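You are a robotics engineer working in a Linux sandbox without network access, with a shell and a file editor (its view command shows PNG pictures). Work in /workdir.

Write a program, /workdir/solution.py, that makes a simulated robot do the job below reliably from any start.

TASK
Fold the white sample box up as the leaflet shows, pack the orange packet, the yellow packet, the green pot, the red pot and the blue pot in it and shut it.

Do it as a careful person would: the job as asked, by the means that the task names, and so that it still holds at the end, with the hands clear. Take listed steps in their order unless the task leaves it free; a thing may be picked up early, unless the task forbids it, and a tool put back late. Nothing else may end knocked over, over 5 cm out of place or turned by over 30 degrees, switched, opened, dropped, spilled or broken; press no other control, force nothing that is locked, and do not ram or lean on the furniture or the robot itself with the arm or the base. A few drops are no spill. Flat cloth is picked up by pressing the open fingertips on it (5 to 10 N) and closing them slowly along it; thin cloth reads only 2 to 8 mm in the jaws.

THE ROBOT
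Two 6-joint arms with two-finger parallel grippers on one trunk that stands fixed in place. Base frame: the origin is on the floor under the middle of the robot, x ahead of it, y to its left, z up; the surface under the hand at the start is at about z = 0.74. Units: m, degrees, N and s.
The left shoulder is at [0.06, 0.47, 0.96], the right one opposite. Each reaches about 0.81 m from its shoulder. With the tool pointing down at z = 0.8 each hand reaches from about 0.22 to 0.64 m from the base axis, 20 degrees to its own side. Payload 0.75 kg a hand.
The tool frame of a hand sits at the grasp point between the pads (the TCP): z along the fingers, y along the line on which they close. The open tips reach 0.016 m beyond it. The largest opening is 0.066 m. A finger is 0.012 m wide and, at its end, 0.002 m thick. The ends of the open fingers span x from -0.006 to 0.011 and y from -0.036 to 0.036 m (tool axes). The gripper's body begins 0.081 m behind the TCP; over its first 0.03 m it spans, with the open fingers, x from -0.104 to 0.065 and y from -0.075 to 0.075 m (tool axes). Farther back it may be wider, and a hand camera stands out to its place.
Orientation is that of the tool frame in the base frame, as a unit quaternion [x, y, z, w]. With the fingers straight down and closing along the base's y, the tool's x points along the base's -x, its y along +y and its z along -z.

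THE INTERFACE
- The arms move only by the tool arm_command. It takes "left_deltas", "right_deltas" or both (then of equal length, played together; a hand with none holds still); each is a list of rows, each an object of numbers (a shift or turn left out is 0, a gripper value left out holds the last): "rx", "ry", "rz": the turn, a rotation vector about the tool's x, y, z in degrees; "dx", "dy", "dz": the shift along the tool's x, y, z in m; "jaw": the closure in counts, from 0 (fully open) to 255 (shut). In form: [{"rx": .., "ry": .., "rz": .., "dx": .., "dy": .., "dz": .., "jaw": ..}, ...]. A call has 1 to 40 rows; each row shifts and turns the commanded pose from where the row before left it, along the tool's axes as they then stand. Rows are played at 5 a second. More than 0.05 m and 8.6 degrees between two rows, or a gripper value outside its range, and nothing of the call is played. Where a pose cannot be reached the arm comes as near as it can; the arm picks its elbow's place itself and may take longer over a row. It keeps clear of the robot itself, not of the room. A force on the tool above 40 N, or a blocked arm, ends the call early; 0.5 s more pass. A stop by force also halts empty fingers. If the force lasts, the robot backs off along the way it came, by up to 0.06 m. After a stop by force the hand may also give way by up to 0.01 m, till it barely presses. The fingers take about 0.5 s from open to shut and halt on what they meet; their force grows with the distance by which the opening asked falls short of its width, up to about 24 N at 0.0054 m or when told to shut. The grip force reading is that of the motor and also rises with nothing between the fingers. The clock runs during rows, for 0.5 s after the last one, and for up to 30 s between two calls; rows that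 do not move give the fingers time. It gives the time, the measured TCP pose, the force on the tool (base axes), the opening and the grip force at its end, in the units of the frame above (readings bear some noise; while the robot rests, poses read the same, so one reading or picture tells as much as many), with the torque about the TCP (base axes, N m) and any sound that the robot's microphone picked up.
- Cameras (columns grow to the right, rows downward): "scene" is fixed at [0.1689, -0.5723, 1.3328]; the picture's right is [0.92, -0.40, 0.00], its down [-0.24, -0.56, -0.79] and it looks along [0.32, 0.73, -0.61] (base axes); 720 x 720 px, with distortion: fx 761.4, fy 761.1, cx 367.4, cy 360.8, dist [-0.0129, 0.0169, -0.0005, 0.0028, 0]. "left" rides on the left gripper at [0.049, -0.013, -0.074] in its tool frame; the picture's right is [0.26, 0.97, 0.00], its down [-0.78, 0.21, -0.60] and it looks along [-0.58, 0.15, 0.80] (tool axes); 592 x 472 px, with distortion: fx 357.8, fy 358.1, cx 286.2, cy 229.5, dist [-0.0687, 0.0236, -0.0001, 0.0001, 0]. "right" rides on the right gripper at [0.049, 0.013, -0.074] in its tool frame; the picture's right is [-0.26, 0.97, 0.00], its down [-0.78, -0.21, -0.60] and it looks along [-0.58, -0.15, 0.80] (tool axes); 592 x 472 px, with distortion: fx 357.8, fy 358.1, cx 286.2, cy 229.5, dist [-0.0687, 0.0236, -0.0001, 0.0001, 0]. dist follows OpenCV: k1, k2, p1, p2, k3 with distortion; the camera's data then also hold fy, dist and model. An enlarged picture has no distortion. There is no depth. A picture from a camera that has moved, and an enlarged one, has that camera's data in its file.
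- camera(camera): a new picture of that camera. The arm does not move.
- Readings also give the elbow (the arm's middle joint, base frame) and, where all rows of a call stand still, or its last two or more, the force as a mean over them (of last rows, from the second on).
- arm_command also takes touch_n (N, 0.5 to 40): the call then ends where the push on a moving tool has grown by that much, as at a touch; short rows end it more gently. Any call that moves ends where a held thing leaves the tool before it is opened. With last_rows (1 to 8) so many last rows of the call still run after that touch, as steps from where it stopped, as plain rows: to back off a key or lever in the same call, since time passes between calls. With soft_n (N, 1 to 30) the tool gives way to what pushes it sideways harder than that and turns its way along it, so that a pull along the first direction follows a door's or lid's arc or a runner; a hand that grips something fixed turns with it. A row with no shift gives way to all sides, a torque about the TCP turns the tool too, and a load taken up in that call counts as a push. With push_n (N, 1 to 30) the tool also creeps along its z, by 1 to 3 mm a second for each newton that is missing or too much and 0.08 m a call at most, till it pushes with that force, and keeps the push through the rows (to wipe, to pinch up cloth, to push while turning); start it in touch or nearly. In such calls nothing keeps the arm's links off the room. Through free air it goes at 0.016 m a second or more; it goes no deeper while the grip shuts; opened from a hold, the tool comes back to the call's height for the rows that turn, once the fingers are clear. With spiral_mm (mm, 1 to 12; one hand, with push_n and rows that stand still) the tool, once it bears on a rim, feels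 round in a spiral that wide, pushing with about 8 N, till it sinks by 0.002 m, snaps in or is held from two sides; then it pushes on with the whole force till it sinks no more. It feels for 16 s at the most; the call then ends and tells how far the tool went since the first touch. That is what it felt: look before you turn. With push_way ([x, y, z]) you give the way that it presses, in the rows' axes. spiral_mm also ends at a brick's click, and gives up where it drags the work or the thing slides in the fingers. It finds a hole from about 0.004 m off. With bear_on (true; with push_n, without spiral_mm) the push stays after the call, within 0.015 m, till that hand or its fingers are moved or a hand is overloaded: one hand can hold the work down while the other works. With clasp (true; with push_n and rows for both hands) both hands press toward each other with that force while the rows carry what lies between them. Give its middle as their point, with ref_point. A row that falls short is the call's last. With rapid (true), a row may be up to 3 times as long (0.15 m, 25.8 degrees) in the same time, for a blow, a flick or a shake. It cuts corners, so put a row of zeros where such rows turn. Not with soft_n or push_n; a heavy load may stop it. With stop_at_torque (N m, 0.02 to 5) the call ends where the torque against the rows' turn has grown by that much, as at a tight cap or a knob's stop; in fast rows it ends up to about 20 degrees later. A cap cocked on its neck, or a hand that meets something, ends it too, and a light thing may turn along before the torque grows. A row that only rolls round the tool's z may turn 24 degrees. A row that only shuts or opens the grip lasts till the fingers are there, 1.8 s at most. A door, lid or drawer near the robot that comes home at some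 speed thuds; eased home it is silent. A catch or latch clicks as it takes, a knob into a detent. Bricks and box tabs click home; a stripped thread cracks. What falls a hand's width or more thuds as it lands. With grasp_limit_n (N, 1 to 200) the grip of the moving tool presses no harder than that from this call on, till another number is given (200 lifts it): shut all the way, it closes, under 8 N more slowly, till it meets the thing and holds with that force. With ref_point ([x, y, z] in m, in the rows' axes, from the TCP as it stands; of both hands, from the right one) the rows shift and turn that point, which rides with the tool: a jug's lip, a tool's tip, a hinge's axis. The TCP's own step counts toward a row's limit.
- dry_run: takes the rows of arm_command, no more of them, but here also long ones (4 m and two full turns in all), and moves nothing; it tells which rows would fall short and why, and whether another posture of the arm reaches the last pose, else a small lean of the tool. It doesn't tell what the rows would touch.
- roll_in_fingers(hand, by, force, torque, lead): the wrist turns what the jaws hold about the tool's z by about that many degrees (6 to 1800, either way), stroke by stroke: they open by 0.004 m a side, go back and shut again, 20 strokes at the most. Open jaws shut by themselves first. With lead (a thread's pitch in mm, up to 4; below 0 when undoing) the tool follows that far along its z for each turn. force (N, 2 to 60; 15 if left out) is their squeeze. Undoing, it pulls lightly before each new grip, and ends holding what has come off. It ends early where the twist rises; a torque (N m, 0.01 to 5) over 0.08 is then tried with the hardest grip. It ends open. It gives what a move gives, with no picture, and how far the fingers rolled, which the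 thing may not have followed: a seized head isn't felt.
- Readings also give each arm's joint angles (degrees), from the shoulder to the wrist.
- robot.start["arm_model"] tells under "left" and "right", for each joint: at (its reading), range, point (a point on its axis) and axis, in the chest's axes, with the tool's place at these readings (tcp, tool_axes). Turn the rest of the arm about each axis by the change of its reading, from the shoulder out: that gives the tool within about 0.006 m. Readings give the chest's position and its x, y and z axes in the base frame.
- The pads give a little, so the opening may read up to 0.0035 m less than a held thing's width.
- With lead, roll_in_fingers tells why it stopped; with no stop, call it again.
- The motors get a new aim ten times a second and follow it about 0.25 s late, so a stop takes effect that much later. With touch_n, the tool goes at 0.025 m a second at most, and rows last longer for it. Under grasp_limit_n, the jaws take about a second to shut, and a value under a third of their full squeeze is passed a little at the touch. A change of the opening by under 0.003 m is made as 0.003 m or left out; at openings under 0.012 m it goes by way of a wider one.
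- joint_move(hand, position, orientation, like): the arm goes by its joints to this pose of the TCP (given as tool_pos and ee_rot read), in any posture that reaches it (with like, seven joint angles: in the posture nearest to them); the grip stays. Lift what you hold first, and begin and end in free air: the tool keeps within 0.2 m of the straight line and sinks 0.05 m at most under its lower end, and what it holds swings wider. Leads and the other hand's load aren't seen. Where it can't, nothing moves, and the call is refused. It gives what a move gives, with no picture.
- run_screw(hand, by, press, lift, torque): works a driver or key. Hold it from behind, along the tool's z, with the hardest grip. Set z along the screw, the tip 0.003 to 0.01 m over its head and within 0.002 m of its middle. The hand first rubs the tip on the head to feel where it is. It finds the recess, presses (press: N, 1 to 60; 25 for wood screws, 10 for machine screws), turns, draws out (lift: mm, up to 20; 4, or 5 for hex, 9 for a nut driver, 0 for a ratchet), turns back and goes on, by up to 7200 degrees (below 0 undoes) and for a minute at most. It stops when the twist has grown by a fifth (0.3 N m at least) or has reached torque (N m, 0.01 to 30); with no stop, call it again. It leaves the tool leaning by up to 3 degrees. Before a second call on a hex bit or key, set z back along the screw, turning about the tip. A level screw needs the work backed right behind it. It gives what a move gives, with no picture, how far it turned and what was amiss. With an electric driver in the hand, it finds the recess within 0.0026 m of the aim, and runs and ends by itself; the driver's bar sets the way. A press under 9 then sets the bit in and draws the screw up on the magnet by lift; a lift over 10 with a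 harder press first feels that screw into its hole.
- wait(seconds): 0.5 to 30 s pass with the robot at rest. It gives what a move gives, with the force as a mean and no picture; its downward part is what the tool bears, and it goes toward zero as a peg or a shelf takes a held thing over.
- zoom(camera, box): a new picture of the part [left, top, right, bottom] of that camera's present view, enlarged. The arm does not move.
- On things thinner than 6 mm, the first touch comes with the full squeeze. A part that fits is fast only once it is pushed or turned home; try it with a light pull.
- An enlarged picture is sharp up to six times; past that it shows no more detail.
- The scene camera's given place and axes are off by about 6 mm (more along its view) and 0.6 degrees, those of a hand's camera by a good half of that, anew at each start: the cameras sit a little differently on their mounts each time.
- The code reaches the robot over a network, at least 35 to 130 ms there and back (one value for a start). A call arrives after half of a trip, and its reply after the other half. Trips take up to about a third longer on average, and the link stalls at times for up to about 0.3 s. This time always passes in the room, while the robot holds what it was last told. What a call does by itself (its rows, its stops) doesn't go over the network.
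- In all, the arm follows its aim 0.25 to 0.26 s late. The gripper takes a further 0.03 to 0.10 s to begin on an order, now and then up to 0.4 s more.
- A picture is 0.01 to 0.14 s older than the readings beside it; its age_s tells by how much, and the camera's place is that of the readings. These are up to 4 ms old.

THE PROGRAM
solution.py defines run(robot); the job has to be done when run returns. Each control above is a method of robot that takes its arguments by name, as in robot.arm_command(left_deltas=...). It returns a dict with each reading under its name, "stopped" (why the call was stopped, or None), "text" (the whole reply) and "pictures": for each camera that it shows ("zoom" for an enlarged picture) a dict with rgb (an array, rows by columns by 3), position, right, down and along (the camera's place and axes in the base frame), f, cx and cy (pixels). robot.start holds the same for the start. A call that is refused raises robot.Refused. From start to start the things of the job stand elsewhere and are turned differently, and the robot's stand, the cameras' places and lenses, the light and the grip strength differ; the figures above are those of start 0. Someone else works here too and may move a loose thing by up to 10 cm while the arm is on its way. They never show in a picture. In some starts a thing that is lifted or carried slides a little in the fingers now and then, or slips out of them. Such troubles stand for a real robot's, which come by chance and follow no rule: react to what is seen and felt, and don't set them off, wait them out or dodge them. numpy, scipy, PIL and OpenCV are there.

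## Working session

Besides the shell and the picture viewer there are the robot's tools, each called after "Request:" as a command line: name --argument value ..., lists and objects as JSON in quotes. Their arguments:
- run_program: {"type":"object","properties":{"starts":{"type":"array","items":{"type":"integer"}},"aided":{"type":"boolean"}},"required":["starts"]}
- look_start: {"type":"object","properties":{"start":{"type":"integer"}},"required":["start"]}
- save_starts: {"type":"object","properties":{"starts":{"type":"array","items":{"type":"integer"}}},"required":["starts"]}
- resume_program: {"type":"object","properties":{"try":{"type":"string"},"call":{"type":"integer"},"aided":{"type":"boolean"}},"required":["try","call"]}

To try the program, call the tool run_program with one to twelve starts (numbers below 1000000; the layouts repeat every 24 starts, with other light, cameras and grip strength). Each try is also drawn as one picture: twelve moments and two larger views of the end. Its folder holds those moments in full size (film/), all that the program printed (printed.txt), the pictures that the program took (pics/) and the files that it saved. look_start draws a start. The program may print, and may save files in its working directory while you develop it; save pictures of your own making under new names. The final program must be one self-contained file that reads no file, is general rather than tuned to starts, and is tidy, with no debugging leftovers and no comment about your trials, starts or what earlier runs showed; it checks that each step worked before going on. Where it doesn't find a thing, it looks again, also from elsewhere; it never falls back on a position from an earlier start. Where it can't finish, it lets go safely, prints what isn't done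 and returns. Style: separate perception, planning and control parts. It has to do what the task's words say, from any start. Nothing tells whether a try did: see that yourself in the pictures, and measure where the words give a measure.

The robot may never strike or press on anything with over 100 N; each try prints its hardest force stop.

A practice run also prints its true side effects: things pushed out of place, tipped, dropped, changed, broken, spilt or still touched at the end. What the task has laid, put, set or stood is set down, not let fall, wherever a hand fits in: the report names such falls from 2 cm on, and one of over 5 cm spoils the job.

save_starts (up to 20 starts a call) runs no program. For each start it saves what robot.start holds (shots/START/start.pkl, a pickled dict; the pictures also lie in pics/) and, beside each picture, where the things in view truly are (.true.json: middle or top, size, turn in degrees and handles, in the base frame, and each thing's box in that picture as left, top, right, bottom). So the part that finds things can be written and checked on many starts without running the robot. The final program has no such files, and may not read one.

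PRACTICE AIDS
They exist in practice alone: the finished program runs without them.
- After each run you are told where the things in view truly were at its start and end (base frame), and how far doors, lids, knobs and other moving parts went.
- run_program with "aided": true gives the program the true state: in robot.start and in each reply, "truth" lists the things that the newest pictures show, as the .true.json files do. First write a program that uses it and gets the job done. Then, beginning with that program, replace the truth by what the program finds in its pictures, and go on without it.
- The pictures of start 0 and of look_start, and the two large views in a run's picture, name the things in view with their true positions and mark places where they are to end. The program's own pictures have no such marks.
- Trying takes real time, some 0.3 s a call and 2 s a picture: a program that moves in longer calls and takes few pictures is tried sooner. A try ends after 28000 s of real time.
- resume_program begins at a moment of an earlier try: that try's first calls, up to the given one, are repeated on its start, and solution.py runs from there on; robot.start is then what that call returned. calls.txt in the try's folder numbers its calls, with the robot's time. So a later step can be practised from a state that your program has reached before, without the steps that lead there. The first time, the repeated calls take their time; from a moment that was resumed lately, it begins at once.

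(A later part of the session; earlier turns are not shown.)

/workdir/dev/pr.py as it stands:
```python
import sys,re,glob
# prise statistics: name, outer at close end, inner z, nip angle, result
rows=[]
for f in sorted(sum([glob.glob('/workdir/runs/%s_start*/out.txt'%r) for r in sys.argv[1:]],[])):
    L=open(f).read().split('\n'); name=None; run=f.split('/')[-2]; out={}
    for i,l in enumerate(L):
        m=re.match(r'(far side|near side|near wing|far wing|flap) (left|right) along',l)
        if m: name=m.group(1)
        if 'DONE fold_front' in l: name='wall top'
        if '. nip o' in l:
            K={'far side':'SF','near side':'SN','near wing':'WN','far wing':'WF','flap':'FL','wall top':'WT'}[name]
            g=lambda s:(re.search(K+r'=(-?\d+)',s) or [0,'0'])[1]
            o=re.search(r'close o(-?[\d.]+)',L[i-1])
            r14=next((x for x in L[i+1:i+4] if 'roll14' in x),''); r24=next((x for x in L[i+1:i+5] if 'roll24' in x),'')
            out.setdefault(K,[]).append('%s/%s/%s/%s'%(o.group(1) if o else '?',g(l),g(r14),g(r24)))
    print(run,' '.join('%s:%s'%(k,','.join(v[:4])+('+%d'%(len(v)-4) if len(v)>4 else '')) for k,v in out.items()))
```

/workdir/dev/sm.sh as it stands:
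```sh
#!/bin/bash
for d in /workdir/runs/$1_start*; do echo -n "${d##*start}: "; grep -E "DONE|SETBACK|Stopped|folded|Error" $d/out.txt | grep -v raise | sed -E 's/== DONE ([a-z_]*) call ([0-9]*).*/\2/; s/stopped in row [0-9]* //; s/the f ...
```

Request:
run_program --starts '[42,29,31,32,33,39,24,28]' --aided true

```text
start 42: the program ran to its end; ended at 2404 s after 1259 calls; force stops 0; side effects: none; picture: runs/092_start42/film.png
truly, at the start (base frame, m): white sample box middle [0.351, 0.049, 0.741], turned 147.0 degrees; orange packet middle [0.527, -0.123, 0.75], turned -34.0 degrees; white sample box inside top [0.35, 0.048, 0.743], turned 147.0 degrees; yellow packet middle [0.568, -0.238, 0.75], turned -180.0 degrees; green pot middle [0.526, 0.22, 0.75], turned -93.0 degrees; red pot middle [0.59, 0.127, 0.75], turned -94.0 degrees; blue pot middle [0.55, -0.04, 0.75], turned 175.0 degrees; white sample box wall top middle [0.423, 0.161, 0.741], turned to -0.0 degrees (shut 90.0, open 0.0); white sample box front wall middle [0.408, 0.138, 0.741], turned to -0.0 degrees (shut 90.0, open 0.0); white sample box inner wall middle [0.438, 0.184, 0.741], turned to -0.0 degrees (shut 90.0, open 0.0); white sample box right front ear middle [0.304, 0.207, 0.741], turned to -0.0 degrees (shut 90.0, open 0.0); white sample box right side middle [0.245, 0.117, 0.741], turned to 0.0 degrees (shut 90.0, open 0.0); white sample box left lid wing middle [0.335, -0.19, 0.741], turned to 0.0 degrees (shut 90.0, open 0.0); white sample box left front ear middle [0.515, 0.072, 0.741], turned to -0.0 degrees (shut 90.0, open 0.0); white sample box left back ear middle [0.4, -0.107, 0.741], turned to 0.0 degrees (shut 90.0, open 0.0); white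 sample box lid middle [0.24, -0.125, 0.741], turned to -0.0 degrees (shut 90.0, open 0.0)
truly, at the end (base frame, m): white sample box middle [0.349, 0.057, 0.741], turned -180.0 degrees; white sample box inside top [0.349, 0.055, 0.743], turned -180.0 degrees; upright grey clip middle [0.425, -0.41, 0.753], turned -90.0 degrees; upright grey clip middle [0.425, -0.446, 0.753], turned -90.0 degrees; upright grey clip middle [0.425, -0.482, 0.753], turned -90.0 degrees; upright grey clip middle [0.425, -0.518, 0.753], turned -90.0 degrees; small red t-shirt middle [0.476, 0.505, 0.742], its own corners (two of the hem, then the upper outer ends) [[0.245, 0.338, 0.742], [0.245, 0.671, 0.742], [0.591, 0.757, 0.743], [0.591, 0.253, 0.743]], the middle of its top edge [0.679, 0.505, 0.742], 100% lying open; white sample box wall top middle [0.348, 0.136, 0.789], turned to 92.0 degrees (shut 90.0, open 0.0); white sample box front wall middle [0.348, 0.139, 0.766], turned to 89.4 degrees (shut 90.0, open 0.0); white sample box inner wall middle [0.348, 0.132, 0.766], turned to 87.2 degrees (shut 90.0, open 0.0); white sample box lid flap middle [0.348, 0.127, 0.768], turned to 86.3 degrees (shut 90.0, open 0.0); long sample strip middle [0.625, -0.41, 0.768], turned -90.0 degrees; short sample strip middle [0.612, -0.446, 0.762], turned -90.0 degrees; medium sample strip middle [0.617, -0.482, 0.765], turned -90.0 degrees; long sample strip middle [0.625, -0.518, 0.768], turned -90.0 degrees; white sample box lid middle [0.349, 0.05, 0.788], turned to 93.4 degrees (shut 90.0, open 0.0)
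truly, parts that move: white sample box wall top turns from 90 (shut) to 0 (open) degrees: -0 at the start, -0 to 101.4 on the way, 92 at the end; white sample box front wall turns from 90 (shut) to 0 (open) degrees: -0 at the start, -0.1 to 90.9 on the way, 89.4 at the end; white sample box inner wall turns from 90 (shut) to 0 (open) degrees: -0 at the start, -1.3 to 109.1 on the way, 87.2 at the end; white sample box right front ear turns from 90 (shut) to 0 (open) degrees: -0 at the start, -2.4 to 125 on the way, 89.6 at the end; white sample box right side turns from 90 (shut) to 0 (open) degrees: 0 at the start, 0 to 135.6 on the way, 89.6 at the end; white sample box left lid wing turns from 90 (shut) to 0 (open) degrees: 0 at the start, 0 to 156.5 on the way, 90.7 at the end; white sample box left front ear turns from 90 (shut) to 0 (open) degrees: -0 at the start, -27.7 to 120.5 on the way, 89.6 at the end; white sample box left back ear turns from 90 (shut) to 0 (open) degrees: 0 at the start, -27.7 to 149.1 on the way, 89.4 at the end

start 29: the program ran to its end; ended at 1705 s after 822 calls; force stops 0; side effects: none; picture: runs/092_start29/film.png
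truly, at the start (base frame, m): white sample box middle [0.321, 0.01, 0.741], turned 155.0 degrees; orange packet middle [0.525, -0.128, 0.75], turned 58.0 degrees; white sample box inside top [0.32, 0.008, 0.743], turned 155.0 degrees; yellow packet middle [0.464, -0.211, 0.75], turned 68.0 degrees; green pot middle [0.551, 0.138, 0.75], turned -82.0 degrees; red pot middle [0.55, 0.058, 0.75], turned -102.0 degrees; blue pot middle [0.536, -0.02, 0.75], turned -85.0 degrees; white sample box back wall middle [0.276, -0.086, 0.741], turned to -0.0 degrees (shut 90.0, open 0.0); white sample box left back ear middle [0.39, -0.139, 0.741], turned to 0.0 degrees (shut 90.0, open 0.0); white sample box left lid wing middle [0.337, -0.229, 0.741], turned to 0.0 degrees (shut 90.0, open 0.0); white sample box lid middle [0.234, -0.177, 0.741], turned to -0.0 degrees (shut 90.0, open 0.0); white sample box right front ear middle [0.253, 0.16, 0.741], turned to -0.0 degrees (shut 90.0, open 0.0); white sample box right side middle [0.207, 0.063, 0.741], turned to 0.0 degrees (shut 90.0, open 0.0); white sample box front wall middle [0.366, 0.106, 0.741], turned to -0.0 degrees (shut 90.0, open 0.0); white sample box left side middle [0.435, -0.043, 0.741], turned to 0.0 degrees (shut 90.0, open 0.0); white sample box wall top middle [0.378, 0.13, 0.741], turned to -0.0 degrees (shut 90.0, open 0.0)
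truly, at the end (base frame, m): white sample box inside top [0.354, 0.01, 0.743], turned 180.0 degrees; upright grey clip middle [0.375, -0.46, 0.753], turned -90.0 degrees; small red t-shirt middle [0.426, 0.455, 0.742], its own corners (two of the hem, then the upper outer ends) [[0.195, 0.288, 0.742], [0.195, 0.621, 0.742], [0.541, 0.707, 0.743], [0.541, 0.203, 0.743]], the middle of its top edge [0.629, 0.455, 0.742], 100% lying open; upright grey clip middle [0.375, -0.496, 0.753], turned -90.0 degrees; upright grey clip middle [0.375, -0.532, 0.753], turned -90.0 degrees; upright grey clip middle [0.375, -0.568, 0.753], turned -90.0 degrees; long sample strip middle [0.575, -0.46, 0.768], turned -90.0 degrees; short sample strip middle [0.562, -0.496, 0.762], turned -90.0 degrees; medium sample strip middle [0.567, -0.532, 0.765], turned -90.0 degrees; white sample box wall top middle [0.355, 0.09, 0.789], turned to 92.2 degrees (shut 90.0, open 0.0); long sample strip middle [0.575, -0.568, 0.768], turned -90.0 degrees; white sample box front wall middle [0.355, 0.093, 0.766], turned to 89.4 degrees (shut 90.0, open 0.0); white sample box inner wall middle [0.355, 0.086, 0.766], turned to 86.9 degrees (shut 90.0, open 0.0); white sample box lid flap middle [0.355, 0.082, 0.769], turned to 86.7 degrees (shut 90.0, open 0.0); white sample box back wall middle [0.354, -0.071, 0.766], turned to 87.4 degrees (shut 90.0, open 0.0)
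truly, parts that move: white sample box back wall turns from 90 (shut) to 0 (open) degrees: -0 at the start, -1.1 to 90.6 on the way, 87.4 at the end; white sample box left back ear turns from 90 (shut) to 0 (open) degrees: 0 at the start, -10.3 to 151 on the way, 89.4 at the end; white sample box left lid wing turns from 90 (shut) to 0 (open) degrees: 0 at the start, 0 to 155.3 on the way, 90.2 at the end; white sample box lid turns from 90 (shut) to 0 (open) degrees: -0 at the start, -0.1 to 93.7 on the way, 92.9 at the end; white sample box right front ear turns from 90 (shut) to 0 (open) degrees: -0 at the start, -2.8 to 123.9 on the way, 89.6 at the end; white sample box right side turns from 90 (shut) to 0 (open) degrees: 0 at the start, 0 to 135.9 on the way, 89.6 at the end; white sample box front wall turns from 90 (shut) to 0 (open) degrees: -0 at the start, -0.1 to 90.5 on the way, 89.4 at the end; white sample box left side turns from 90 (shut) to 0 (open) degrees: 0 at the start, 0 to 139.5 on the way, 89.6 at the end

start 31: the program ran to its end; ended at 1822 s after 888 calls; force stops 0; side effects: none; picture: runs/092_start31/film.png
truly, at the start (base frame, m): white sample box middle [0.349, 0.161, 0.741], turned 178.0 degrees; orange packet middle [0.563, -0.105, 0.75], turned -18.0 degrees; white sample box inside top [0.349, 0.16, 0.743], turned 178.0 degrees; yellow packet middle [0.575, -0.016, 0.75], turned 60.0 degrees; green pot middle [0.504, 0.389, 0.75], turned -77.0 degrees; red pot middle [0.583, 0.248, 0.75], turned -136.0 degrees; blue pot middle [0.597, 0.118, 0.75], turned 72.0 degrees; ink pad middle [0.31, -0.848, 0.828], turned 180.0 degrees; white sample box inner wall middle [0.354, 0.321, 0.741], turned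 to 0.0 degrees (shut 90.0, open 0.0); upright grey clip middle [0.425, -0.368, 0.753], turned -90.0 degrees; white sample box wall top middle [0.353, 0.294, 0.741], turned to -0.0 degrees (shut 90.0, open 0.0); white sample box left front ear middle [0.478, 0.265, 0.741], turned to -0.0 degrees (shut 90.0, open 0.0); white sample box front wall middle [0.352, 0.267, 0.741], turned to -0.0 degrees (shut 90.0, open 0.0); upright grey clip middle [0.425, -0.332, 0.753], turned -90.0 degrees; upright grey clip middle [0.425, -0.296, 0.753], turned -90.0 degrees; white sample box right front ear middle [0.227, 0.272, 0.741], turned to -0.0 degrees (shut 90.0, open 0.0)
truly, at the end (base frame, m): white sample box inside top [0.346, 0.086, 0.743], turned 180.0 degrees; upright grey clip middle [0.425, -0.368, 0.753], turned -90.0 degrees; upright grey clip middle [0.425, -0.332, 0.753], turned -90.0 degrees; upright grey clip middle [0.425, -0.296, 0.753], turned -90.0 degrees; upright grey clip middle [0.425, -0.26, 0.753], turned -90.0 degrees; white sample box wall top middle [0.347, 0.166, 0.789], turned to 92.0 degrees (shut 90.0, open 0.0); white sample box front wall middle [0.347, 0.17, 0.766], turned to 89.4 degrees (shut 90.0, open 0.0); white sample box inner wall middle [0.347, 0.163, 0.766], turned to 87.1 degrees (shut 90.0, open 0.0); white sample box lid flap middle [0.347, 0.158, 0.768], turned to 86.5 degrees (shut 90.0, open 0.0); long sample strip middle [0.625, -0.368, 0.768], turned -90.0 degrees; medium sample strip middle [0.617, -0.332, 0.765], turned -90.0 degrees; white sample box lid middle [0.346, 0.081, 0.789], turned to 93.2 degrees (shut 90.0, open 0.0); short sample strip middle [0.612, -0.296, 0.762], turned -90.0 degrees; small red t-shirt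 middle [0.476, 0.655, 0.742], its own corners (two of the hem, then the upper outer ends) [[0.245, 0.488, 0.742], [0.245, 0.821, 0.742], [0.591, 0.907, 0.743], [0.591, 0.403, 0.743]], the middle of its top edge [0.679, 0.655, 0.742], 100% lying open; long sample strip middle [0.625, -0.26, 0.768], turned -90.0 degrees; white sample box right lid wing middle [0.25, 0.084, 0.77], turned to 91.9 degrees (shut 90.0, open 0.0)
truly, parts that move: white sample box inner wall turns from 90 (shut) to 0 (open) degrees: 0 at the start, -1.2 to 109.8 on the way, 87.1 at the end; white sample box wall top turns from 90 (shut) to 0 (open) degrees: -0 at the start, -0 to 101.7 on the way, 92 at the end; white sample box left front ear turns from 90 (shut) to 0 (open) degrees: -0 at the start, -8.9 to 124.5 on the way, 89.6 at the end; white sample box front wall turns from 90 (shut) to 0 (open) degrees: -0 at the start, -0.1 to 89.9 on the way, 89.4 at the end; white sample box right front ear turns from 90 (shut) to 0 (open) degrees: -0 at the start, -14.5 to 121.8 on the way, 89.6 at the end; white sample box lid flap turns from 90 (shut) to 0 (open) degrees: 0 at the start, 0 to 119.4 on the way, 86.5 at the end; white sample box left side turns from 90 (shut) to 0 (open) degrees: 0 at the start, 0 to 138.8 on the way, 89.6 at the end; white sample box back wall turns from 90 (shut) to 0 (open) degrees: -0 at the start, -1.1 to 90.7 on the way, 87.4 at the end

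start 32: the program ran to its end; ended at 1680 s after 805 calls; force stops 0; side effects: none; picture: runs/092_start32/film.png
truly, at the start (base frame, m): white sample box middle [0.357, 0.143, 0.741], turned -177.0 degrees; orange packet middle [0.496, -0.206, 0.75], turned -1.0 degrees; white sample box inside top [0.357, 0.141, 0.743], turned -177.0 degrees; yellow packet middle [0.554, -0.109, 0.75], turned -95.0 degrees; green pot middle [0.546, 0.239, 0.75], turned -71.0 degrees; red pot middle [0.55, 0.158, 0.75], turned -102.0 degrees; blue pot middle [0.553, 0.045, 0.75], turned -86.0 degrees; white sample box lid middle [0.369, -0.063, 0.741], turned to 0.0 degrees (shut 90.0, open 0.0); white sample box lid flap middle [0.374, -0.159, 0.741], turned to 0.0 degrees (shut 90.0, open 0.0); white sample box right lid wing middle [0.253, -0.072, 0.741], turned to 0.0 degrees (shut 90.0, open 0.0); white sample box back wall middle [0.363, 0.037, 0.741], turned to -0.0 degrees (shut 90.0, open 0.0); white sample box left lid wing middle [0.484, -0.06, 0.741], turned to 0.0 degrees (shut 90.0, open 0.0); white sample box right back ear middle [0.238, 0.031, 0.741], turned to 0.0 degrees (shut 90.0, open 0.0); white sample box wall top middle [0.35, 0.276, 0.741], turned to -0.0 degrees (shut 90.0, open 0.0); white sample box inner wall middle [0.348, 0.303, 0.741], turned to -0.0 degrees (shut 90.0, open 0.0); white sample box front wall middle [0.351, 0.249, 0.741], turned to -0.0 degrees (shut 90.0, open 0.0)
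truly, at the end (base frame, m): white sample box inside top [0.351, 0.094, 0.743], turned -180.0 degrees; upright grey clip middle [0.375, -0.396, 0.753], turned -90.0 degrees; upright grey clip middle [0.375, -0.36, 0.753], turned -90.0 degrees; upright grey clip middle [0.375, -0.432, 0.753], turned -90.0 degrees; upright grey clip middle [0.375, -0.468, 0.753], turned -90.0 degrees; white sample box wall top middle [0.351, 0.174, 0.789], turned to 94.9 degrees (shut 90.0, open 0.0); small red t-shirt middle [0.426, 0.555, 0.742], its own corners (two of the hem, then the upper outer ends) [[0.194, 0.389, 0.742], [0.194, 0.722, 0.742], [0.541, 0.808, 0.743], [0.541, 0.303, 0.743]], the middle of its top edge [0.629, 0.555, 0.742], 100% lying open; white sample box front wall middle [0.351, 0.177, 0.766], turned to 89.4 degrees (shut 90.0, open 0.0); white sample box inner wall middle [0.351, 0.17, 0.765], turned to 84.2 degrees (shut 90.0, open 0.0); white sample box lid flap middle [0.351, 0.166, 0.768], turned to 86.5 degrees (shut 90.0, open 0.0); long sample strip middle [0.575, -0.36, 0.768], turned -90.0 degrees; short sample strip middle [0.562, -0.396, 0.762], turned -90.0 degrees; medium sample strip middle [0.567, -0.432, 0.765], turned -90.0 degrees; long sample strip middle [0.575, -0.468, 0.768], turned -90.0 degrees; white sample box lid middle [0.351, 0.089, 0.789], turned to 93.1 degrees (shut 90.0, open 0.0); white sample box right lid wing middle [0.254, 0.091, 0.77], turned to 89.8 degrees (shut 90.0, open 0.0)
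truly, parts that move: white sample box lid turns from 90 (shut) to 0 (open) degrees: 0 at the start, -0.3 to 94.8 on the way, 93.1 at the end; white sample box lid flap turns from 90 (shut) to 0 (open) degrees: 0 at the start, 0 to 121.6 on the way, 86.5 at the end; white sample box right lid wing turns from 90 (shut) to 0 (open) degrees: 0 at the start, 0 to 151.9 on the way, 89.8 at the end; white sample box back wall turns from 90 (shut) to 0 (open) degrees: -0 at the start, -0.3 to 90.5 on the way, 87.4 at the end; white sample box left lid wing turns from 90 (shut) to 0 (open) degrees: 0 at the start, 0 to 158.2 on the way, 93.5 at the end; white sample box right back ear turns from 90 (shut) to 0 (open) degrees: 0 at the start, -5.2 to 145.3 on the way, 89.4 at the end; white sample box wall top turns from 90 (shut) to 0 (open) degrees: -0 at the start, -0 to 101 on the way, 94.9 at the end; white sample box inner wall turns from 90 (shut) to 0 (open) degrees: -0 at the start, -1.2 to 109.3 on the way, 84.2 at the end

start 33: the program ran to its end; ended at 1883 s after 908 calls; force stops 0; side effects: none; picture: runs/092_start33/film.png
truly, at the start (base frame, m): white sample box middle [0.338, 0.098, 0.741], turned -172.0 degrees; orange packet middle [0.532, 0.027, 0.75], turned -92.0 degrees; white sample box inside top [0.338, 0.096, 0.743], turned -172.0 degrees; yellow packet middle [0.55, -0.078, 0.75], turned -79.0 degrees; green pot middle [0.51, 0.299, 0.75], turned -76.0 degrees; red pot middle [0.546, 0.198, 0.75], turned -94.0 degrees; blue pot middle [0.537, 0.122, 0.75], turned -85.0 degrees; white sample box inner wall middle [0.316, 0.257, 0.741], turned to 0.0 degrees (shut 90.0, open 0.0); white sample box wall top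 middle [0.32, 0.23, 0.741], turned to -0.0 degrees (shut 90.0, open 0.0); white sample box front wall middle [0.324, 0.203, 0.741], turned to -0.0 degrees (shut 90.0, open 0.0); white sample box left front ear middle [0.448, 0.221, 0.741], turned to -0.0 degrees (shut 90.0, open 0.0); white sample box lid middle [0.365, -0.107, 0.741], turned to 0.0 degrees (shut 90.0, open 0.0); white sample box back wall middle [0.352, -0.007, 0.741], turned to -0.0 degrees (shut 90.0, open 0.0); white sample box right lid wing middle [0.251, -0.125, 0.741], turned to 0.0 degrees (shut 90.0, open 0.0); white sample box right front ear middle [0.199, 0.188, 0.741], turned to -0.0 degrees (shut 90.0, open 0.0); white sample box lid flap middle [0.378, -0.202, 0.741], turned to 0.0 degrees (shut 90.0, open 0.0)
truly, at the end (base frame, m): white sample box middle [0.355, 0.089, 0.741], turned 179.0 degrees; white sample box inside top [0.355, 0.087, 0.743], turned 179.0 degrees; upright grey clip middle [0.375, -0.382, 0.753], turned -90.0 degrees; upright grey clip middle [0.375, -0.418, 0.753], turned -90.0 degrees; upright grey clip middle [0.375, -0.346, 0.753], turned -90.0 degrees; upright grey clip middle [0.375, -0.31, 0.753], turned -90.0 degrees; white sample box wall top middle [0.355, 0.167, 0.79], turned to 90.4 degrees (shut 90.0, open 0.0); white sample box front wall middle [0.355, 0.171, 0.766], turned to 89.4 degrees (shut 90.0, open 0.0); medium sample strip middle [0.567, -0.382, 0.765], turned -90.0 degrees; long sample strip middle [0.575, -0.418, 0.768], turned -90.0 degrees; white sample box inner wall middle [0.355, 0.164, 0.766], turned to 88.8 degrees (shut 90.0, open 0.0); short sample strip middle [0.562, -0.346, 0.762], turned -90.0 degrees; white sample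 box lid flap middle [0.355, 0.159, 0.765], turned to 85.5 degrees (shut 90.0, open 0.0); long sample strip middle [0.575, -0.31, 0.768], turned -90.0 degrees; small red t-shirt middle [0.426, 0.605, 0.742], its own corners (two of the hem, then the upper outer ends) [[0.194, 0.439, 0.742], [0.194, 0.772, 0.742], [0.541, 0.858, 0.743], [0.541, 0.353, 0.743]], the middle of its top edge [0.629, 0.605, 0.742], 100% lying open; white sample box lid middle [0.355, 0.082, 0.787], turned to 94.2 degrees (shut 90.0, open 0.0)
truly, parts that move: white sample box inner wall turns from 90 (shut) to 0 (open) degrees: 0 at the start, -1.2 to 108.4 on the way, 88.8 at the end; white sample box wall top turns from 90 (shut) to 0 (open) degrees: -0 at the start, -0 to 102.2 on the way, 90.4 at the end; white sample box front wall turns from 90 (shut) to 0 (open) degrees: -0 at the start, -0.4 to 90.6 on the way, 89.4 at the end; white sample box left front ear turns from 90 (shut) to 0 (open) degrees: -0 at the start, -1.2 to 124.7 on the way, 89.6 at the end; white sample box lid turns from 90 (shut) to 0 (open) degrees: 0 at the start, -0.2 to 94.2 on the way, 94.2 at the end; white sample box back wall turns from 90 (shut) to 0 (open) degrees: -0 at the start, -1.2 to 90.6 on the way, 87.5 at the end; white sample box right lid wing turns from 90 (shut) to 0 (open) degrees: 0 at the start, 0 to 159.8 on the way, 94.1 at the end; white sample box right front ear turns from 90 (shut) to 0 (open) degrees: -0 at the start, -6.4 to 123 on the way, 89.6 at the end

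start 39: the program ran to its end; ended at 1848 s after 860 calls; force stops 0; side effects: none; picture: runs/092_start39/film.png
truly, at the start (base frame, m): white sample box middle [0.404, 0.111, 0.741], turned -176.0 degrees; orange packet middle [0.591, -0.24, 0.75], turned 126.0 degrees; white sample box inside top [0.404, 0.109, 0.743], turned -176.0 degrees; yellow packet middle [0.606, -0.146, 0.75], turned -86.0 degrees; green pot middle [0.603, 0.191, 0.75], turned -89.0 degrees; red pot middle [0.599, 0.117, 0.75], turned -7.0 degrees; blue pot middle [0.6, 0.026, 0.75], turned -86.0 degrees; white sample box wall top middle [0.395, 0.244, 0.741], turned to -0.0 degrees (shut 90.0, open 0.0); white sample box inner wall middle [0.393, 0.271, 0.741], turned to -0.0 degrees (shut 90.0, open 0.0); white sample box front wall middle [0.397, 0.217, 0.741], turned to -0.0 degrees (shut 90.0, open 0.0); white sample box left front ear middle [0.522, 0.226, 0.741], turned to -0.0 degrees (shut 90.0, open 0.0); white sample box right front ear middle [0.271, 0.21, 0.741], turned to -0.0 degrees (shut 90.0, open 0.0); white sample box left side middle [0.529, 0.119, 0.741], turned to 0.0 degrees (shut 90.0, open 0.0); white sample box right side middle [0.278, 0.103, 0.741], turned to 0.0 degrees (shut 90.0, open 0.0); white sample box back wall middle [0.411, 0.006, 0.741], turned to -0.0 degrees (shut 90.0, open 0.0); small red t-shirt middle [0.476, 0.505, 0.742], its own corners (two of the hem, then the upper outer ends) [[0.245, 0.338, 0.742], [0.245, 0.671, 0.742], [0.591, 0.757, 0.743], [0.591, 0.253, 0.743]], the middle of its top edge [0.679, 0.505, 0.742], 100% lying open
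truly, at the end (base frame, m): white sample box inside top [0.349, 0.087, 0.743], turned -179.0 degrees; upright grey clip middle [0.425, -0.41, 0.753], turned -90.0 degrees; upright grey clip middle [0.425, -0.446, 0.753], turned -90.0 degrees; upright grey clip middle [0.425, -0.482, 0.753], turned -90.0 degrees; upright grey clip middle [0.425, -0.518, 0.753], turned -90.0 degrees; white sample box wall top middle [0.347, 0.168, 0.789], turned to 91.5 degrees (shut 90.0, open 0.0); small red t-shirt middle [0.476, 0.505, 0.742], its own corners (two of the hem, then the upper outer ends) [[0.245, 0.338, 0.742], [0.245, 0.672, 0.742], [0.591, 0.758, 0.743], [0.591, 0.252, 0.743]], the middle of its top edge [0.679, 0.505, 0.742], 100% lying open; white sample box front wall middle [0.347, 0.171, 0.766], turned to 89.4 degrees (shut 90.0, open 0.0); white sample box inner wall middle [0.347, 0.164, 0.766], turned to 87.7 degrees (shut 90.0, open 0.0); white sample box lid flap middle [0.347, 0.159, 0.768], turned to 86.5 degrees (shut 90.0, open 0.0); long sample strip middle [0.625, -0.41, 0.768], turned -90.0 degrees; short sample strip middle [0.612, -0.446, 0.762], turned -90.0 degrees; white sample box lid middle [0.349, 0.082, 0.789], turned to 93.1 degrees (shut 90.0, open 0.0); medium sample strip middle [0.617, -0.482, 0.765], turned -90.0 degrees; long sample strip middle [0.625, -0.518, 0.768], turned -90.0 degrees; white sample box right lid wing middle [0.253, 0.083, 0.77], turned to 93.8 degrees (shut 90.0, open 0.0)
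truly, parts that move: white sample box wall top turns from 90 (shut) to 0 (open) degrees: -0 at the start, -0 to 101 on the way, 91.5 at the end; white sample box inner wall turns from 90 (shut) to 0 (open) degrees: -0 at the start, -1.1 to 109.5 on the way, 87.7 at the end; white sample box front wall turns from 90 (shut) to 0 (open) degrees: -0 at the start, -0.1 to 90.6 on the way, 89.4 at the end; white sample box left front ear turns from 90 (shut) to 0 (open) degrees: -0 at the start, -24.4 to 123.6 on the way, 89.6 at the end; white sample box right front ear turns from 90 (shut) to 0 (open) degrees: -0 at the start, -17.4 to 124.9 on the way, 89.6 at the end; white sample box left side turns from 90 (shut) to 0 (open) degrees: 0 at the start, 0 to 145.7 on the way, 89.6 at the end; white sample box right side turns from 90 (shut) to 0 (open) degrees: 0 at the start, 0 to 142.9 on the way, 89.6 at the end; white sample box back wall turns from 90 (shut) to 0 (open) degrees: -0 at the start, -1.3 to 90.6 on the way, 87.4 at the end

start 24: the program ran to its end; ended at 1875 s after 911 calls; force stops 0; side effects: none; picture: runs/092_start24/film.png
truly, at the start (base frame, m): white sample box middle [0.345, 0.124, 0.741], turned 168.0 degrees; orange packet middle [0.554, 0.0, 0.75], turned -91.0 degrees; white sample box inside top [0.345, 0.123, 0.743], turned 168.0 degrees; yellow packet middle [0.535, -0.082, 0.75], turned -55.0 degrees; green pot middle [0.55, 0.24, 0.75], turned -82.0 degrees; red pot middle [0.55, 0.158, 0.75], turned -102.0 degrees; blue pot middle [0.542, 0.08, 0.75], turned -84.0 degrees; white sample box front wall middle [0.368, 0.228, 0.741], turned to -0.0 degrees (shut 90.0, open 0.0); white sample box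 wall top middle [0.374, 0.254, 0.741], turned to -0.0 degrees (shut 90.0, open 0.0); white sample box inner wall middle [0.38, 0.281, 0.741], turned to -0.0 degrees (shut 90.0, open 0.0); white sample box right front ear middle [0.246, 0.256, 0.741], turned to -0.0 degrees (shut 90.0, open 0.0); white sample box left front ear middle [0.491, 0.202, 0.741], turned to -0.0 degrees (shut 90.0, open 0.0); white sample box right side middle [0.223, 0.151, 0.741], turned to 0.0 degrees (shut 90.0, open 0.0); white sample box lid middle [0.301, -0.077, 0.741], turned to 0.0 degrees (shut 90.0, open 0.0); white sample box left lid wing middle [0.413, -0.105, 0.741], turned to 0.0 degrees (shut 90.0, open 0.0); white sample box left side middle [0.468, 0.097, 0.741], turned to 0.0 degrees (shut 90.0, open 0.0)
truly, at the end (base frame, m): white sample box inside top [0.353, 0.095, 0.743], turned -179.0 degrees; upright grey clip middle [0.375, -0.396, 0.753], turned -90.0 degrees; upright grey clip middle [0.375, -0.36, 0.753], turned -90.0 degrees; upright grey clip middle [0.375, -0.432, 0.753], turned -90.0 degrees; upright grey clip middle [0.375, -0.468, 0.753], turned -90.0 degrees; white sample box wall top middle [0.352, 0.175, 0.789], turned to 91.0 degrees (shut 90.0, open 0.0); small red t-shirt middle [0.426, 0.555, 0.742], its own corners (two of the hem, then the upper outer ends) [[0.194, 0.389, 0.742], [0.194, 0.722, 0.742], [0.541, 0.808, 0.743], [0.541, 0.303, 0.743]], the middle of its top edge [0.629, 0.555, 0.742], 100% lying open; white sample box front wall middle [0.352, 0.178, 0.766], turned to 89.4 degrees (shut 90.0, open 0.0); white sample box inner wall middle [0.352, 0.171, 0.766], turned to 88.1 degrees (shut 90.0, open 0.0); long sample strip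 middle [0.575, -0.36, 0.768], turned -90.0 degrees; white sample box lid flap middle [0.353, 0.167, 0.763], turned to 84.7 degrees (shut 90.0, open 0.0); short sample strip middle [0.562, -0.396, 0.762], turned -90.0 degrees; medium sample strip middle [0.567, -0.432, 0.765], turned -90.0 degrees; long sample strip middle [0.575, -0.468, 0.768], turned -90.0 degrees; white sample box lid middle [0.354, 0.089, 0.786], turned to 94.9 degrees (shut 90.0, open 0.0); white sample box right side middle [0.252, 0.095, 0.766], turned to 89.7 degrees (shut 90.0, open 0.0)
truly, parts that move: white sample box front wall turns from 90 (shut) to 0 (open) degrees: -0 at the start, -1.2 to 90.6 on the way, 89.4 at the end; white sample box wall top turns from 90 (shut) to 0 (open) degrees: -0 at the start, -0 to 103.4 on the way, 91 at the end; white sample box inner wall turns from 90 (shut) to 0 (open) degrees: -0 at the start, -1.1 to 109.3 on the way, 88.1 at the end; white sample box right front ear turns from 90 (shut) to 0 (open) degrees: -0 at the start, -27.9 to 121.1 on the way, 89.6 at the end; white sample box left front ear turns from 90 (shut) to 0 (open) degrees: -0 at the start, -8.1 to 125.4 on the way, 89.6 at the end; white sample box right side turns from 90 (shut) to 0 (open) degrees: 0 at the start, 0 to 147 on the way, 89.7 at the end; white sample box lid turns from 90 (shut) to 0 (open) degrees: 0 at the start, -0.2 to 95 on the way, 94.9 at the end; white sample box left lid wing turns from 90 (shut) to 0 (open) degrees: 0 at the start, 0 to 155.7 on the way, 91 at the end

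start 28: the program ran to its end; ended at 1775 s after 850 calls; force stops 0; side effects: none; picture: runs/092_start28/film.png
truly, at the start (base frame, m): white sample box middle [0.407, 0.135, 0.741], turned 162.0 degrees; orange packet middle [0.571, -0.043, 0.75], turned -13.0 degrees; white sample box inside top [0.407, 0.133, 0.743], turned 162.0 degrees; yellow packet middle [0.535, -0.114, 0.75], turned 151.0 degrees; green pot middle [0.6, 0.24, 0.75], turned -82.0 degrees; red pot middle [0.6, 0.158, 0.75], turned -102.0 degrees; blue pot middle [0.596, 0.036, 0.75], turned -91.0 degrees; white sample box lid middle [0.344, -0.062, 0.741], turned to 0.0 degrees (shut 90.0, open 0.0); white sample box lid flap middle [0.315, -0.153, 0.741], turned to 0.0 degrees (shut 90.0, open 0.0); white sample box left lid wing middle [0.453, -0.1, 0.741], turned to 0.0 degrees (shut 90.0, open 0.0); white sample box right lid wing middle [0.233, -0.029, 0.741], turned to 0.0 degrees (shut 90.0, open 0.0); white sample box back wall middle [0.375, 0.034, 0.741], turned to -0.0 degrees (shut 90.0, open 0.0); white sample box left back ear middle [0.495, -0.004, 0.741], turned to 0.0 degrees (shut 90.0, open 0.0); white sample box right back ear middle [0.256, 0.073, 0.741], turned to 0.0 degrees (shut 90.0, open 0.0); white sample box right side middle [0.288, 0.173, 0.741], turned to 0.0 degrees (shut 90.0, open 0.0); white sample box right front ear middle [0.321, 0.275, 0.741], turned to -0.0 degrees (shut 90.0, open 0.0)
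truly, at the end (base frame, m): white sample box inside top [0.347, 0.088, 0.743], turned 179.0 degrees; upright grey clip middle [0.425, -0.396, 0.753], turned -90.0 degrees; upright grey clip middle [0.425, -0.36, 0.753], turned -90.0 degrees; upright grey clip middle [0.425, -0.432, 0.753], turned -90.0 degrees; upright grey clip middle [0.425, -0.468, 0.753], turned -90.0 degrees; white sample box wall top middle [0.349, 0.169, 0.789], turned to 94.8 degrees (shut 90.0, open 0.0); white sample box front wall middle [0.349, 0.172, 0.766], turned to 89.4 degrees (shut 90.0, open 0.0); white sample box inner wall middle [0.348, 0.165, 0.765], turned to 84.3 degrees (shut 90.0, open 0.0); small red t-shirt middle [0.476, 0.555, 0.742], its own corners (two of the hem, then the upper outer ends) [[0.245, 0.388, 0.742], [0.245, 0.721, 0.742], [0.591, 0.807, 0.743], [0.591, 0.303, 0.743]], the middle of its top edge [0.679, 0.555, 0.742], 100% lying open; white sample box lid flap middle [0.348, 0.16, 0.766], turned to 85.6 degrees (shut 90.0, open 0.0); long sample strip middle [0.625, -0.36, 0.768], turned -90.0 degrees; short sample strip middle [0.612, -0.396, 0.762], turned -90.0 degrees; medium sample strip middle [0.617, -0.432, 0.765], turned -90.0 degrees; long sample strip middle [0.625, -0.468, 0.768], turned -90.0 degrees; white sample box lid middle [0.347, 0.083, 0.787], turned to 94.0 degrees (shut 90.0, open 0.0); white sample box right side middle [0.245, 0.092, 0.766], turned to 89.8 degrees (shut 90.0, open 0.0)
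truly, parts that move: white sample box lid turns from 90 (shut) to 0 (open) degrees: 0 at the start, -0.2 to 94.9 on the way, 94 at the end; white sample box lid flap turns from 90 (shut) to 0 (open) degrees: 0 at the start, 0 to 118.4 on the way, 85.6 at the end; white sample box left lid wing turns from 90 (shut) to 0 (open) degrees: 0 at the start, 0 to 154.8 on the way, 90.5 at the end; white sample box right lid wing turns from 90 (shut) to 0 (open) degrees: 0 at the start, 0 to 157.9 on the way, 91.9 at the end; white sample box back wall turns from 90 (shut) to 0 (open) degrees: -0 at the start, -0.4 to 90.6 on the way, 87.5 at the end; white sample box left back ear turns from 90 (shut) to 0 (open) degrees: 0 at the start, -8.2 to 146.6 on the way, 89.4 at the end; white sample box right back ear turns from 90 (shut) to 0 (open) degrees: 0 at the start, -20.5 to 144.6 on the way, 89.4 at the end; white sample box right side turns from 90 (shut) to 0 (open) degrees: 0 at the start, 0 to 144.4 on the way, 89.8 at the end
```

```bash
cd /workdir; dev/sm.sh 092
```

```text
24: 36;145;207;266;357;424;517;711;726;843;911;The box is folded, packed and shut.;
28: 36;121;163;218;302;362;456;632;646;784;850;The box is folded, packed and shut.;
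29: 36;110;201;251;294;353;458;617;635;757;822;The box is folded, packed and shut.;
31: 36;169;181;256;334;389;494;663;676;820;888;The box is folded, packed and shut.;
32: 38;118;166;219;298;358;456;620;634;740;805;The box is folded, packed and shut.;
33: 36;114;221;272;349;407;514;711;724;840;908;The box is folded, packed and shut.;
39: 36;107;123;174;275;329;427;648;664;793;860;The box is folded, packed and shut.;
42: 38;111;165;220;300;361;458;! 709 the near wing does not stay up;! 950 the near wing does not stay up;1063;1079;1195;1259;The box is folded, packed and shut.;
```

```bash
cd /workdir; python3 dev/pr.py 092 | cut -c1-420; sed -n '/DONE lock_front/,/SETBACK/p' runs/092_start42/out.txt | sed -E 's/(WT|IW|FW|SF|SN|EFF|ENF|EFB|ENB)=[0-9]+ //g; s/ +/ /g' | cut -c1-130 | head -44
```

```text
092_start24 SF:0.1/3/0/0,0.9/2/19/7,-0.2/10/26/39 SN:0.7/2/19/31 WT:0.1/2/10/25 WN:-0.4/4/23/37 WF:-0.1/4/24/39 FL:-0.2/3/23/37
092_start28 SF:0.6/3/21/34 SN:0.5/3/20/32 WT:1.0/2/10/24 WN:0.9/4/23/38 WF:1.1/3/24/39 FL:0.4/4/23/38
092_start29 SF:0.4/2/19/32 SN:0.2/2/19/31 WT:0.7/2/10/24 WN:0.1/4/23/38 WF:1.7/3/24/38 FL:1.0/3/22/37
092_start31 SF:1.2/3/0/0,2.1/2/19/2,0.3/6/23/37 SN:3.8/2/18/4,3.6/6/24/37 WT:0.9/2/10/25 WN:1.2/3/22/36 WF:1.1/4/24/39 FL:1.1/3/22/36
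092_start32 SF:0.8/3/21/34 SN:-0.3/3/19/32 WT:0.6/2/10/24 WN:0.6/3/23/37 WF:2.6/3/24/38 FL:0.9/3/23/38
092_start33 SF:0.6/3/20/33 SN:1.0/3/20/32 WT:0.2/2/10/25 WN:-0.1/4/23/37 WF:1.4/2/22/37 FL:0.8/3/23/38
092_start39 SF:0.9/2/20/32 SN:0.2/3/20/32 WT:0.5/2/10/26 WN:0.5/3/4/4,0.8/7/26/40 WF:0.4/4/22/6,0.4/8/29/45 FL:0.2/3/22/35
092_start42 SF:0.4/2/19/31 SN:0.3/2/19/32 WT:1.3/2/10/24 WN:1.5/0/0/0,0.0/0/0/0,-0.4/0/0/0,-0.3/0/0/0+8 WF:1.7/3/24/39 FL:1.2/3/22/37
== DONE lock_front call 458 t 941 real 1165
LOOK 041 r m459 364 0.93 [375. 63. -0.] err [-0.3 0.4 -0.1] 
near wing right along 0 lean 0
 TEXT 471 ["right hand out of reach, approached as far as the arm can: row 1 (row 1: the arm would meet the robot's body; short by
 TEXT 472 ["right hand out of reach, approached as far as the arm can: row 1 (row 1: the arm would meet the robot's body; short by
 TEXT 473 ["right hand out of reach, approached as far as the arm can: row 1 (row 1: the arm would meet the robot's body; short by
 TEXT 474 ["right hand out of reach, approached as far as the arm can: row 1 (row 1: the arm would meet the robot's body; short by
 . B o1.9 r tip [-20. -0. 4.8] miss [ 0. -0. -1.] F [-0. 1. 1.] w65.6 g0 @375,57,2,-1
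 TEXT 475 ["right hand out of reach, approached as far as the arm can: row 1 (row 1: the arm would meet the robot's body; short by
 . close o1.9 r tip [-20. -0. 4.8] miss [-1. -0. -2.] F [1. 2. 2.] w65.6 g0 @375,57,2,-1
 TEXT 476 ["right hand out of reach, approached as far as the arm can: row 1 (row 1: the arm would meet the robot's body; short by
 . close o1.7 r tip [-20.1 0.1 4.8] miss [-1. -0. -2.] F [1. 1. 2.] w65.6 g0 @375,57,2,-1
 TEXT 477 ["right hand out of reach, approached as far as the arm can: row 1 (row 1: the arm would meet the robot's body; short by
 . close o1.7 r tip [-20.2 -0. 4.8] miss [-0. -0. -2.] F [1. 1. 1.] w65.6 g0 @375,57,2,-1
 TEXT 478 ["right hand out of reach, approached as far as the arm can: row 1 (row 1: the arm would meet the robot's body; short by
 . close o1.6 r tip [-20.2 -0. 4.7] miss [-0. -0. -1.] F [-0. 1. 2.] w65.6 g0 @375,57,2,-1
 TEXT 479 ["right hand out of reach, approached as far as the arm can: row 1 (row 1: the arm would meet the robot's body; short by
 . close o1.6 r tip [-20.2 -0. 4.7] miss [-1. -0. -1.] F [0. 0. 1.] w65.6 g0 @375,57,2,-1
 TEXT 480 ["right hand out of reach, approached as far as the arm can: row 1 (row 1: the arm would meet the robot's body; short by
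 . close o1.6 r tip [-20.2 -0. 4.7] miss [-1. -0. -1.] F [0. 1. 1.] w65.6 g0 @375,57,2,-1
 TEXT 481 ["right hand out of reach, approached as far as the arm can: row 1 (row 1: the arm would meet the robot's body; short by
 . close o1.5 r tip [-20.3 -0. 4.6] miss [-1. -0. -0.] F [0. 0. 1.] w65.6 g0 @375,57,2,-1
 . nip o1.8 r tip [-16.7 0.7 4. ] miss [-0. -1. 0.] F [1. 3. 1.] w57.5 g0 @375,57,2,-1
 . roll14 o12.1 r tip [-24.1 -8.6 3.1] miss [6. 7. 3.] F [3. 4. 4.] w57.2 g0 @380,67,1,0
 . roll24 o18.9 r tip [-35.5 -19.2 3.2] miss [ 9. 18. 3.] F [ 9. 10. 26.] w55.4 g0 @390,78,2,0
LOOK 042 r m487 345 0.80 [391. 85. 1.] err [-0.6 0.1 -0.1] *WN=1(0)
LOOK 043 l m490 217 0.94 [391. 86. 1.] err [-0. 0.9 -0.2] WT=90(80) IW=90(99)
haul left 0.0 -12 [391.22 86.07 0.7 ] [380. 62.28 0. ] [380. 62.28 0. ]
LOOK 044 l m499 234 0.93 [379. 62. -1.] err [-1.3 0.1 0.1] WT=89(80) IW=90(99) *SF=88(89)
LOOK 045 r m502 357 0.94 [380. 62. -1.] err [-0.5 0.2 0.1] 
near wing right along 0 lean 0
 TEXT 509 ["right hand out of reach, approached as far as the arm can: row 2 (row 2: the arm would meet the robot's body; short by
 TEXT 510 ["right hand out of reach, approached as far as the arm can: row 1 (row 1: the arm would meet the robot's body; short by
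 TEXT 511 ["right hand out of reach, approached as far as the arm can: row 1 (row 1: the arm would meet the robot's body; short by
 TEXT 512 ["right hand out of reach, approached as far as the arm can: row 1 (row 1: the arm would meet the robot's body; short by
 . B o0.1 r tip [-18.1 0.4 2.6] miss [-1. -0. 1.] F [ 0. -1. 11.] w63.7 g0 @380,57,2,-1
 TEXT 513 ["right hand out of reach, approached as far as the arm can: row 1 (row 1: the arm would meet the robot's body; short by
 . close o0.1 r tip [-18.1 0.4 2.6] miss [-2. -0. 1.] F [ 0. -1. 10.] w63.7 g0 @380,57,2,-1
 TEXT 514 ["right hand out of reach, approached as far as the arm can: row 1 (row 1: the arm would meet the robot's body; short by
 . close o0.1 r tip [-18.1 0.4 2.6] miss [-2. -0. 1.] F [-1. -1. 11.] w63.7 g0 @380,57,2,-1
 TEXT 515 ["right hand out of reach, approached as far as the arm can: row 1 (row 1: the arm would meet the robot's body; short by
 . close o0.1 r tip [-18. 0.4 2.6] miss [-3. -0. 1.] F [ 0. -1. 12.] w63.7 g0 @380,57,2,-1
 TEXT 516 ["right hand out of reach, approached as far as the arm can: row 1 (row 1: the arm would meet the robot's body; short by
 . close o0.1 r tip [-18. 0.4 2.6] miss [-3. -0. 1.] F [-0. -2. 11.] w63.7 g0 @380,57,2,-1
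```

```bash
cd /workdir; grep -c "robot's body" runs/0[89]*/out.txt | grep -v ":0"; grep -h "robot's body" runs/092_start42/out.txt | head -12 | sed -E 's/.*TEXT ([0-9]+).*short by/\1/' | tr '\n' ' '; echo; grep -E "near wing|haul|LOOK.*WN|DONE|SETB" runs/092_start42/out.txt | sed -n '/lock_front/,/fold_lid_edges/p' | cut -c1-60 | tail -22; grep -n "NEAREST_X\|NEAR_SIDE_ROOM" p/*.py | cut -c1-170; grep -h "robot's body" runs/092_start42/out.txt | head -1; for s in 092_start42 092_start29 092_start31; do grep -m1 gauge runs/$s/out.txt; grep -A3 -m1 misfit runs/$s/out.txt | tail -1;  done
```

```text
runs/091_start10/out.txt:8
runs/092_start31/out.txt:5
runs/092_start32/out.txt:2
runs/092_start42/out.txt:108
471 0.005 m and 1.0 degrees)"] 472 0.008 m and 1.0 degrees)"] 473 0.006 m and 1.0 degrees)"] 474 0.006 m and 1.0 degrees)"] 475 0.006 m and 1.0 degrees)"] 476 0.005 m and 1.0 degrees)"] 477 0.005 m and 1.0 degrees)"] 478 0.005 m and 1.0 degrees)"] 479 0.005 m and 1.0 degrees)"] 480 0.005 m and 1.0 degrees)"] 481 0.005 m and 1.0 degrees)"] 509 0.004 m and 1.0 degrees)"] 
LOOK 066 r m737 354 0.81  [388.  79.   0.] err [-0.4  0.6 -0
haul left 0.0 -12 [388.14  79.43   0.13] [380.    62.28   0.
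near wing right along 0 lean 0
LOOK 070 r m775 358 0.82  [389.  79.   0.] err [-0.1  0.5 -0
haul left 0.0 -12 [389.38  79.86   0.31] [380.    62.28   0.
near wing right along 0 lean 0
LOOK 074 r m813 337 0.81  [396.  81.   1.] err [-0.3  0.4  0
haul left 0.0 -12 [395.84  81.62   0.58] [380.    62.28   0.
near wing right along 0 lean 0
LOOK 078 r m854 347 0.80  [391.  78.   1.] err [-0.3  0.7  0
haul left 0.0 -12 [391.2   78.37   0.54] [380.    62.28   0.
near wing right along 0 lean 0
LOOK 082 r m894 359 0.81  [381.  64.   0.] err [-0.5  0.5 -0
near wing right along 0 lean 0
LOOK 083 r m915 360 0.81  [380.  65.  -0.] err [-0.8  0.5  0
LOOK 084 r m915 619 0.84  [380.  65.  -0.] err [-0.7  0.3  0
near wing right along 0 lean 0
LOOK 085 r m935 355 0.92  [380.  65.  -0.] err [-0.2  0.4 -0
near wing right along 0 lean 0
SETBACK 950 the near wing does not stay up
LOOK 086 r m954 351 0.92  [381.  66.   0.] err [-0.3  0.3  0
== DONE fold_lid_edges call 1063 t 0 real 2525
p/40_plan.py:9:NEAREST_X = 258.0  # any nearer, a hand would meet the robot's stand
p/40_plan.py:10:NEAR_SIDE_ROOM = np.array([14.0, 0, 0])  # so much farther out, a hand on the flat near side stays clear of the robot
p/40_plan.py:253:        if stretch > 30 or T[0, 3] < NEAREST_X:
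p/70_job.py:61:        self.place = work_place(self.box) + NEAR_SIDE_ROOM
   TEXT 471 ["right hand out of reach, approached as far as the arm can: row 1 (row 1: the arm would meet the robot's body; short by 0.005 m and 1.0 degrees)"]
gauge [-0.32  5.1   0.27]
   [-1.56 -0.67  0.44  6.88 -0.22  2.83 -1.4   1.    1.35  0.06  0.07  0.19  4.79 -4.17 -0.29]
gauge [-2.65  1.78  0.15]
   [-0.4  -0.21 -0.41  3.23  0.26  1.26  2.83 -1.11 -5.64 -0.09  0.01 -0.01 -1.26 -3.22 -2.04]
gauge [1.82 1.84 0.54]
   [ 0.93  0.15 -0.01 -1.9  -3.17 -0.39 -1.    0.99 -1.81  0.09  0.1   0.07 -5.75  0.52  1.01]
```

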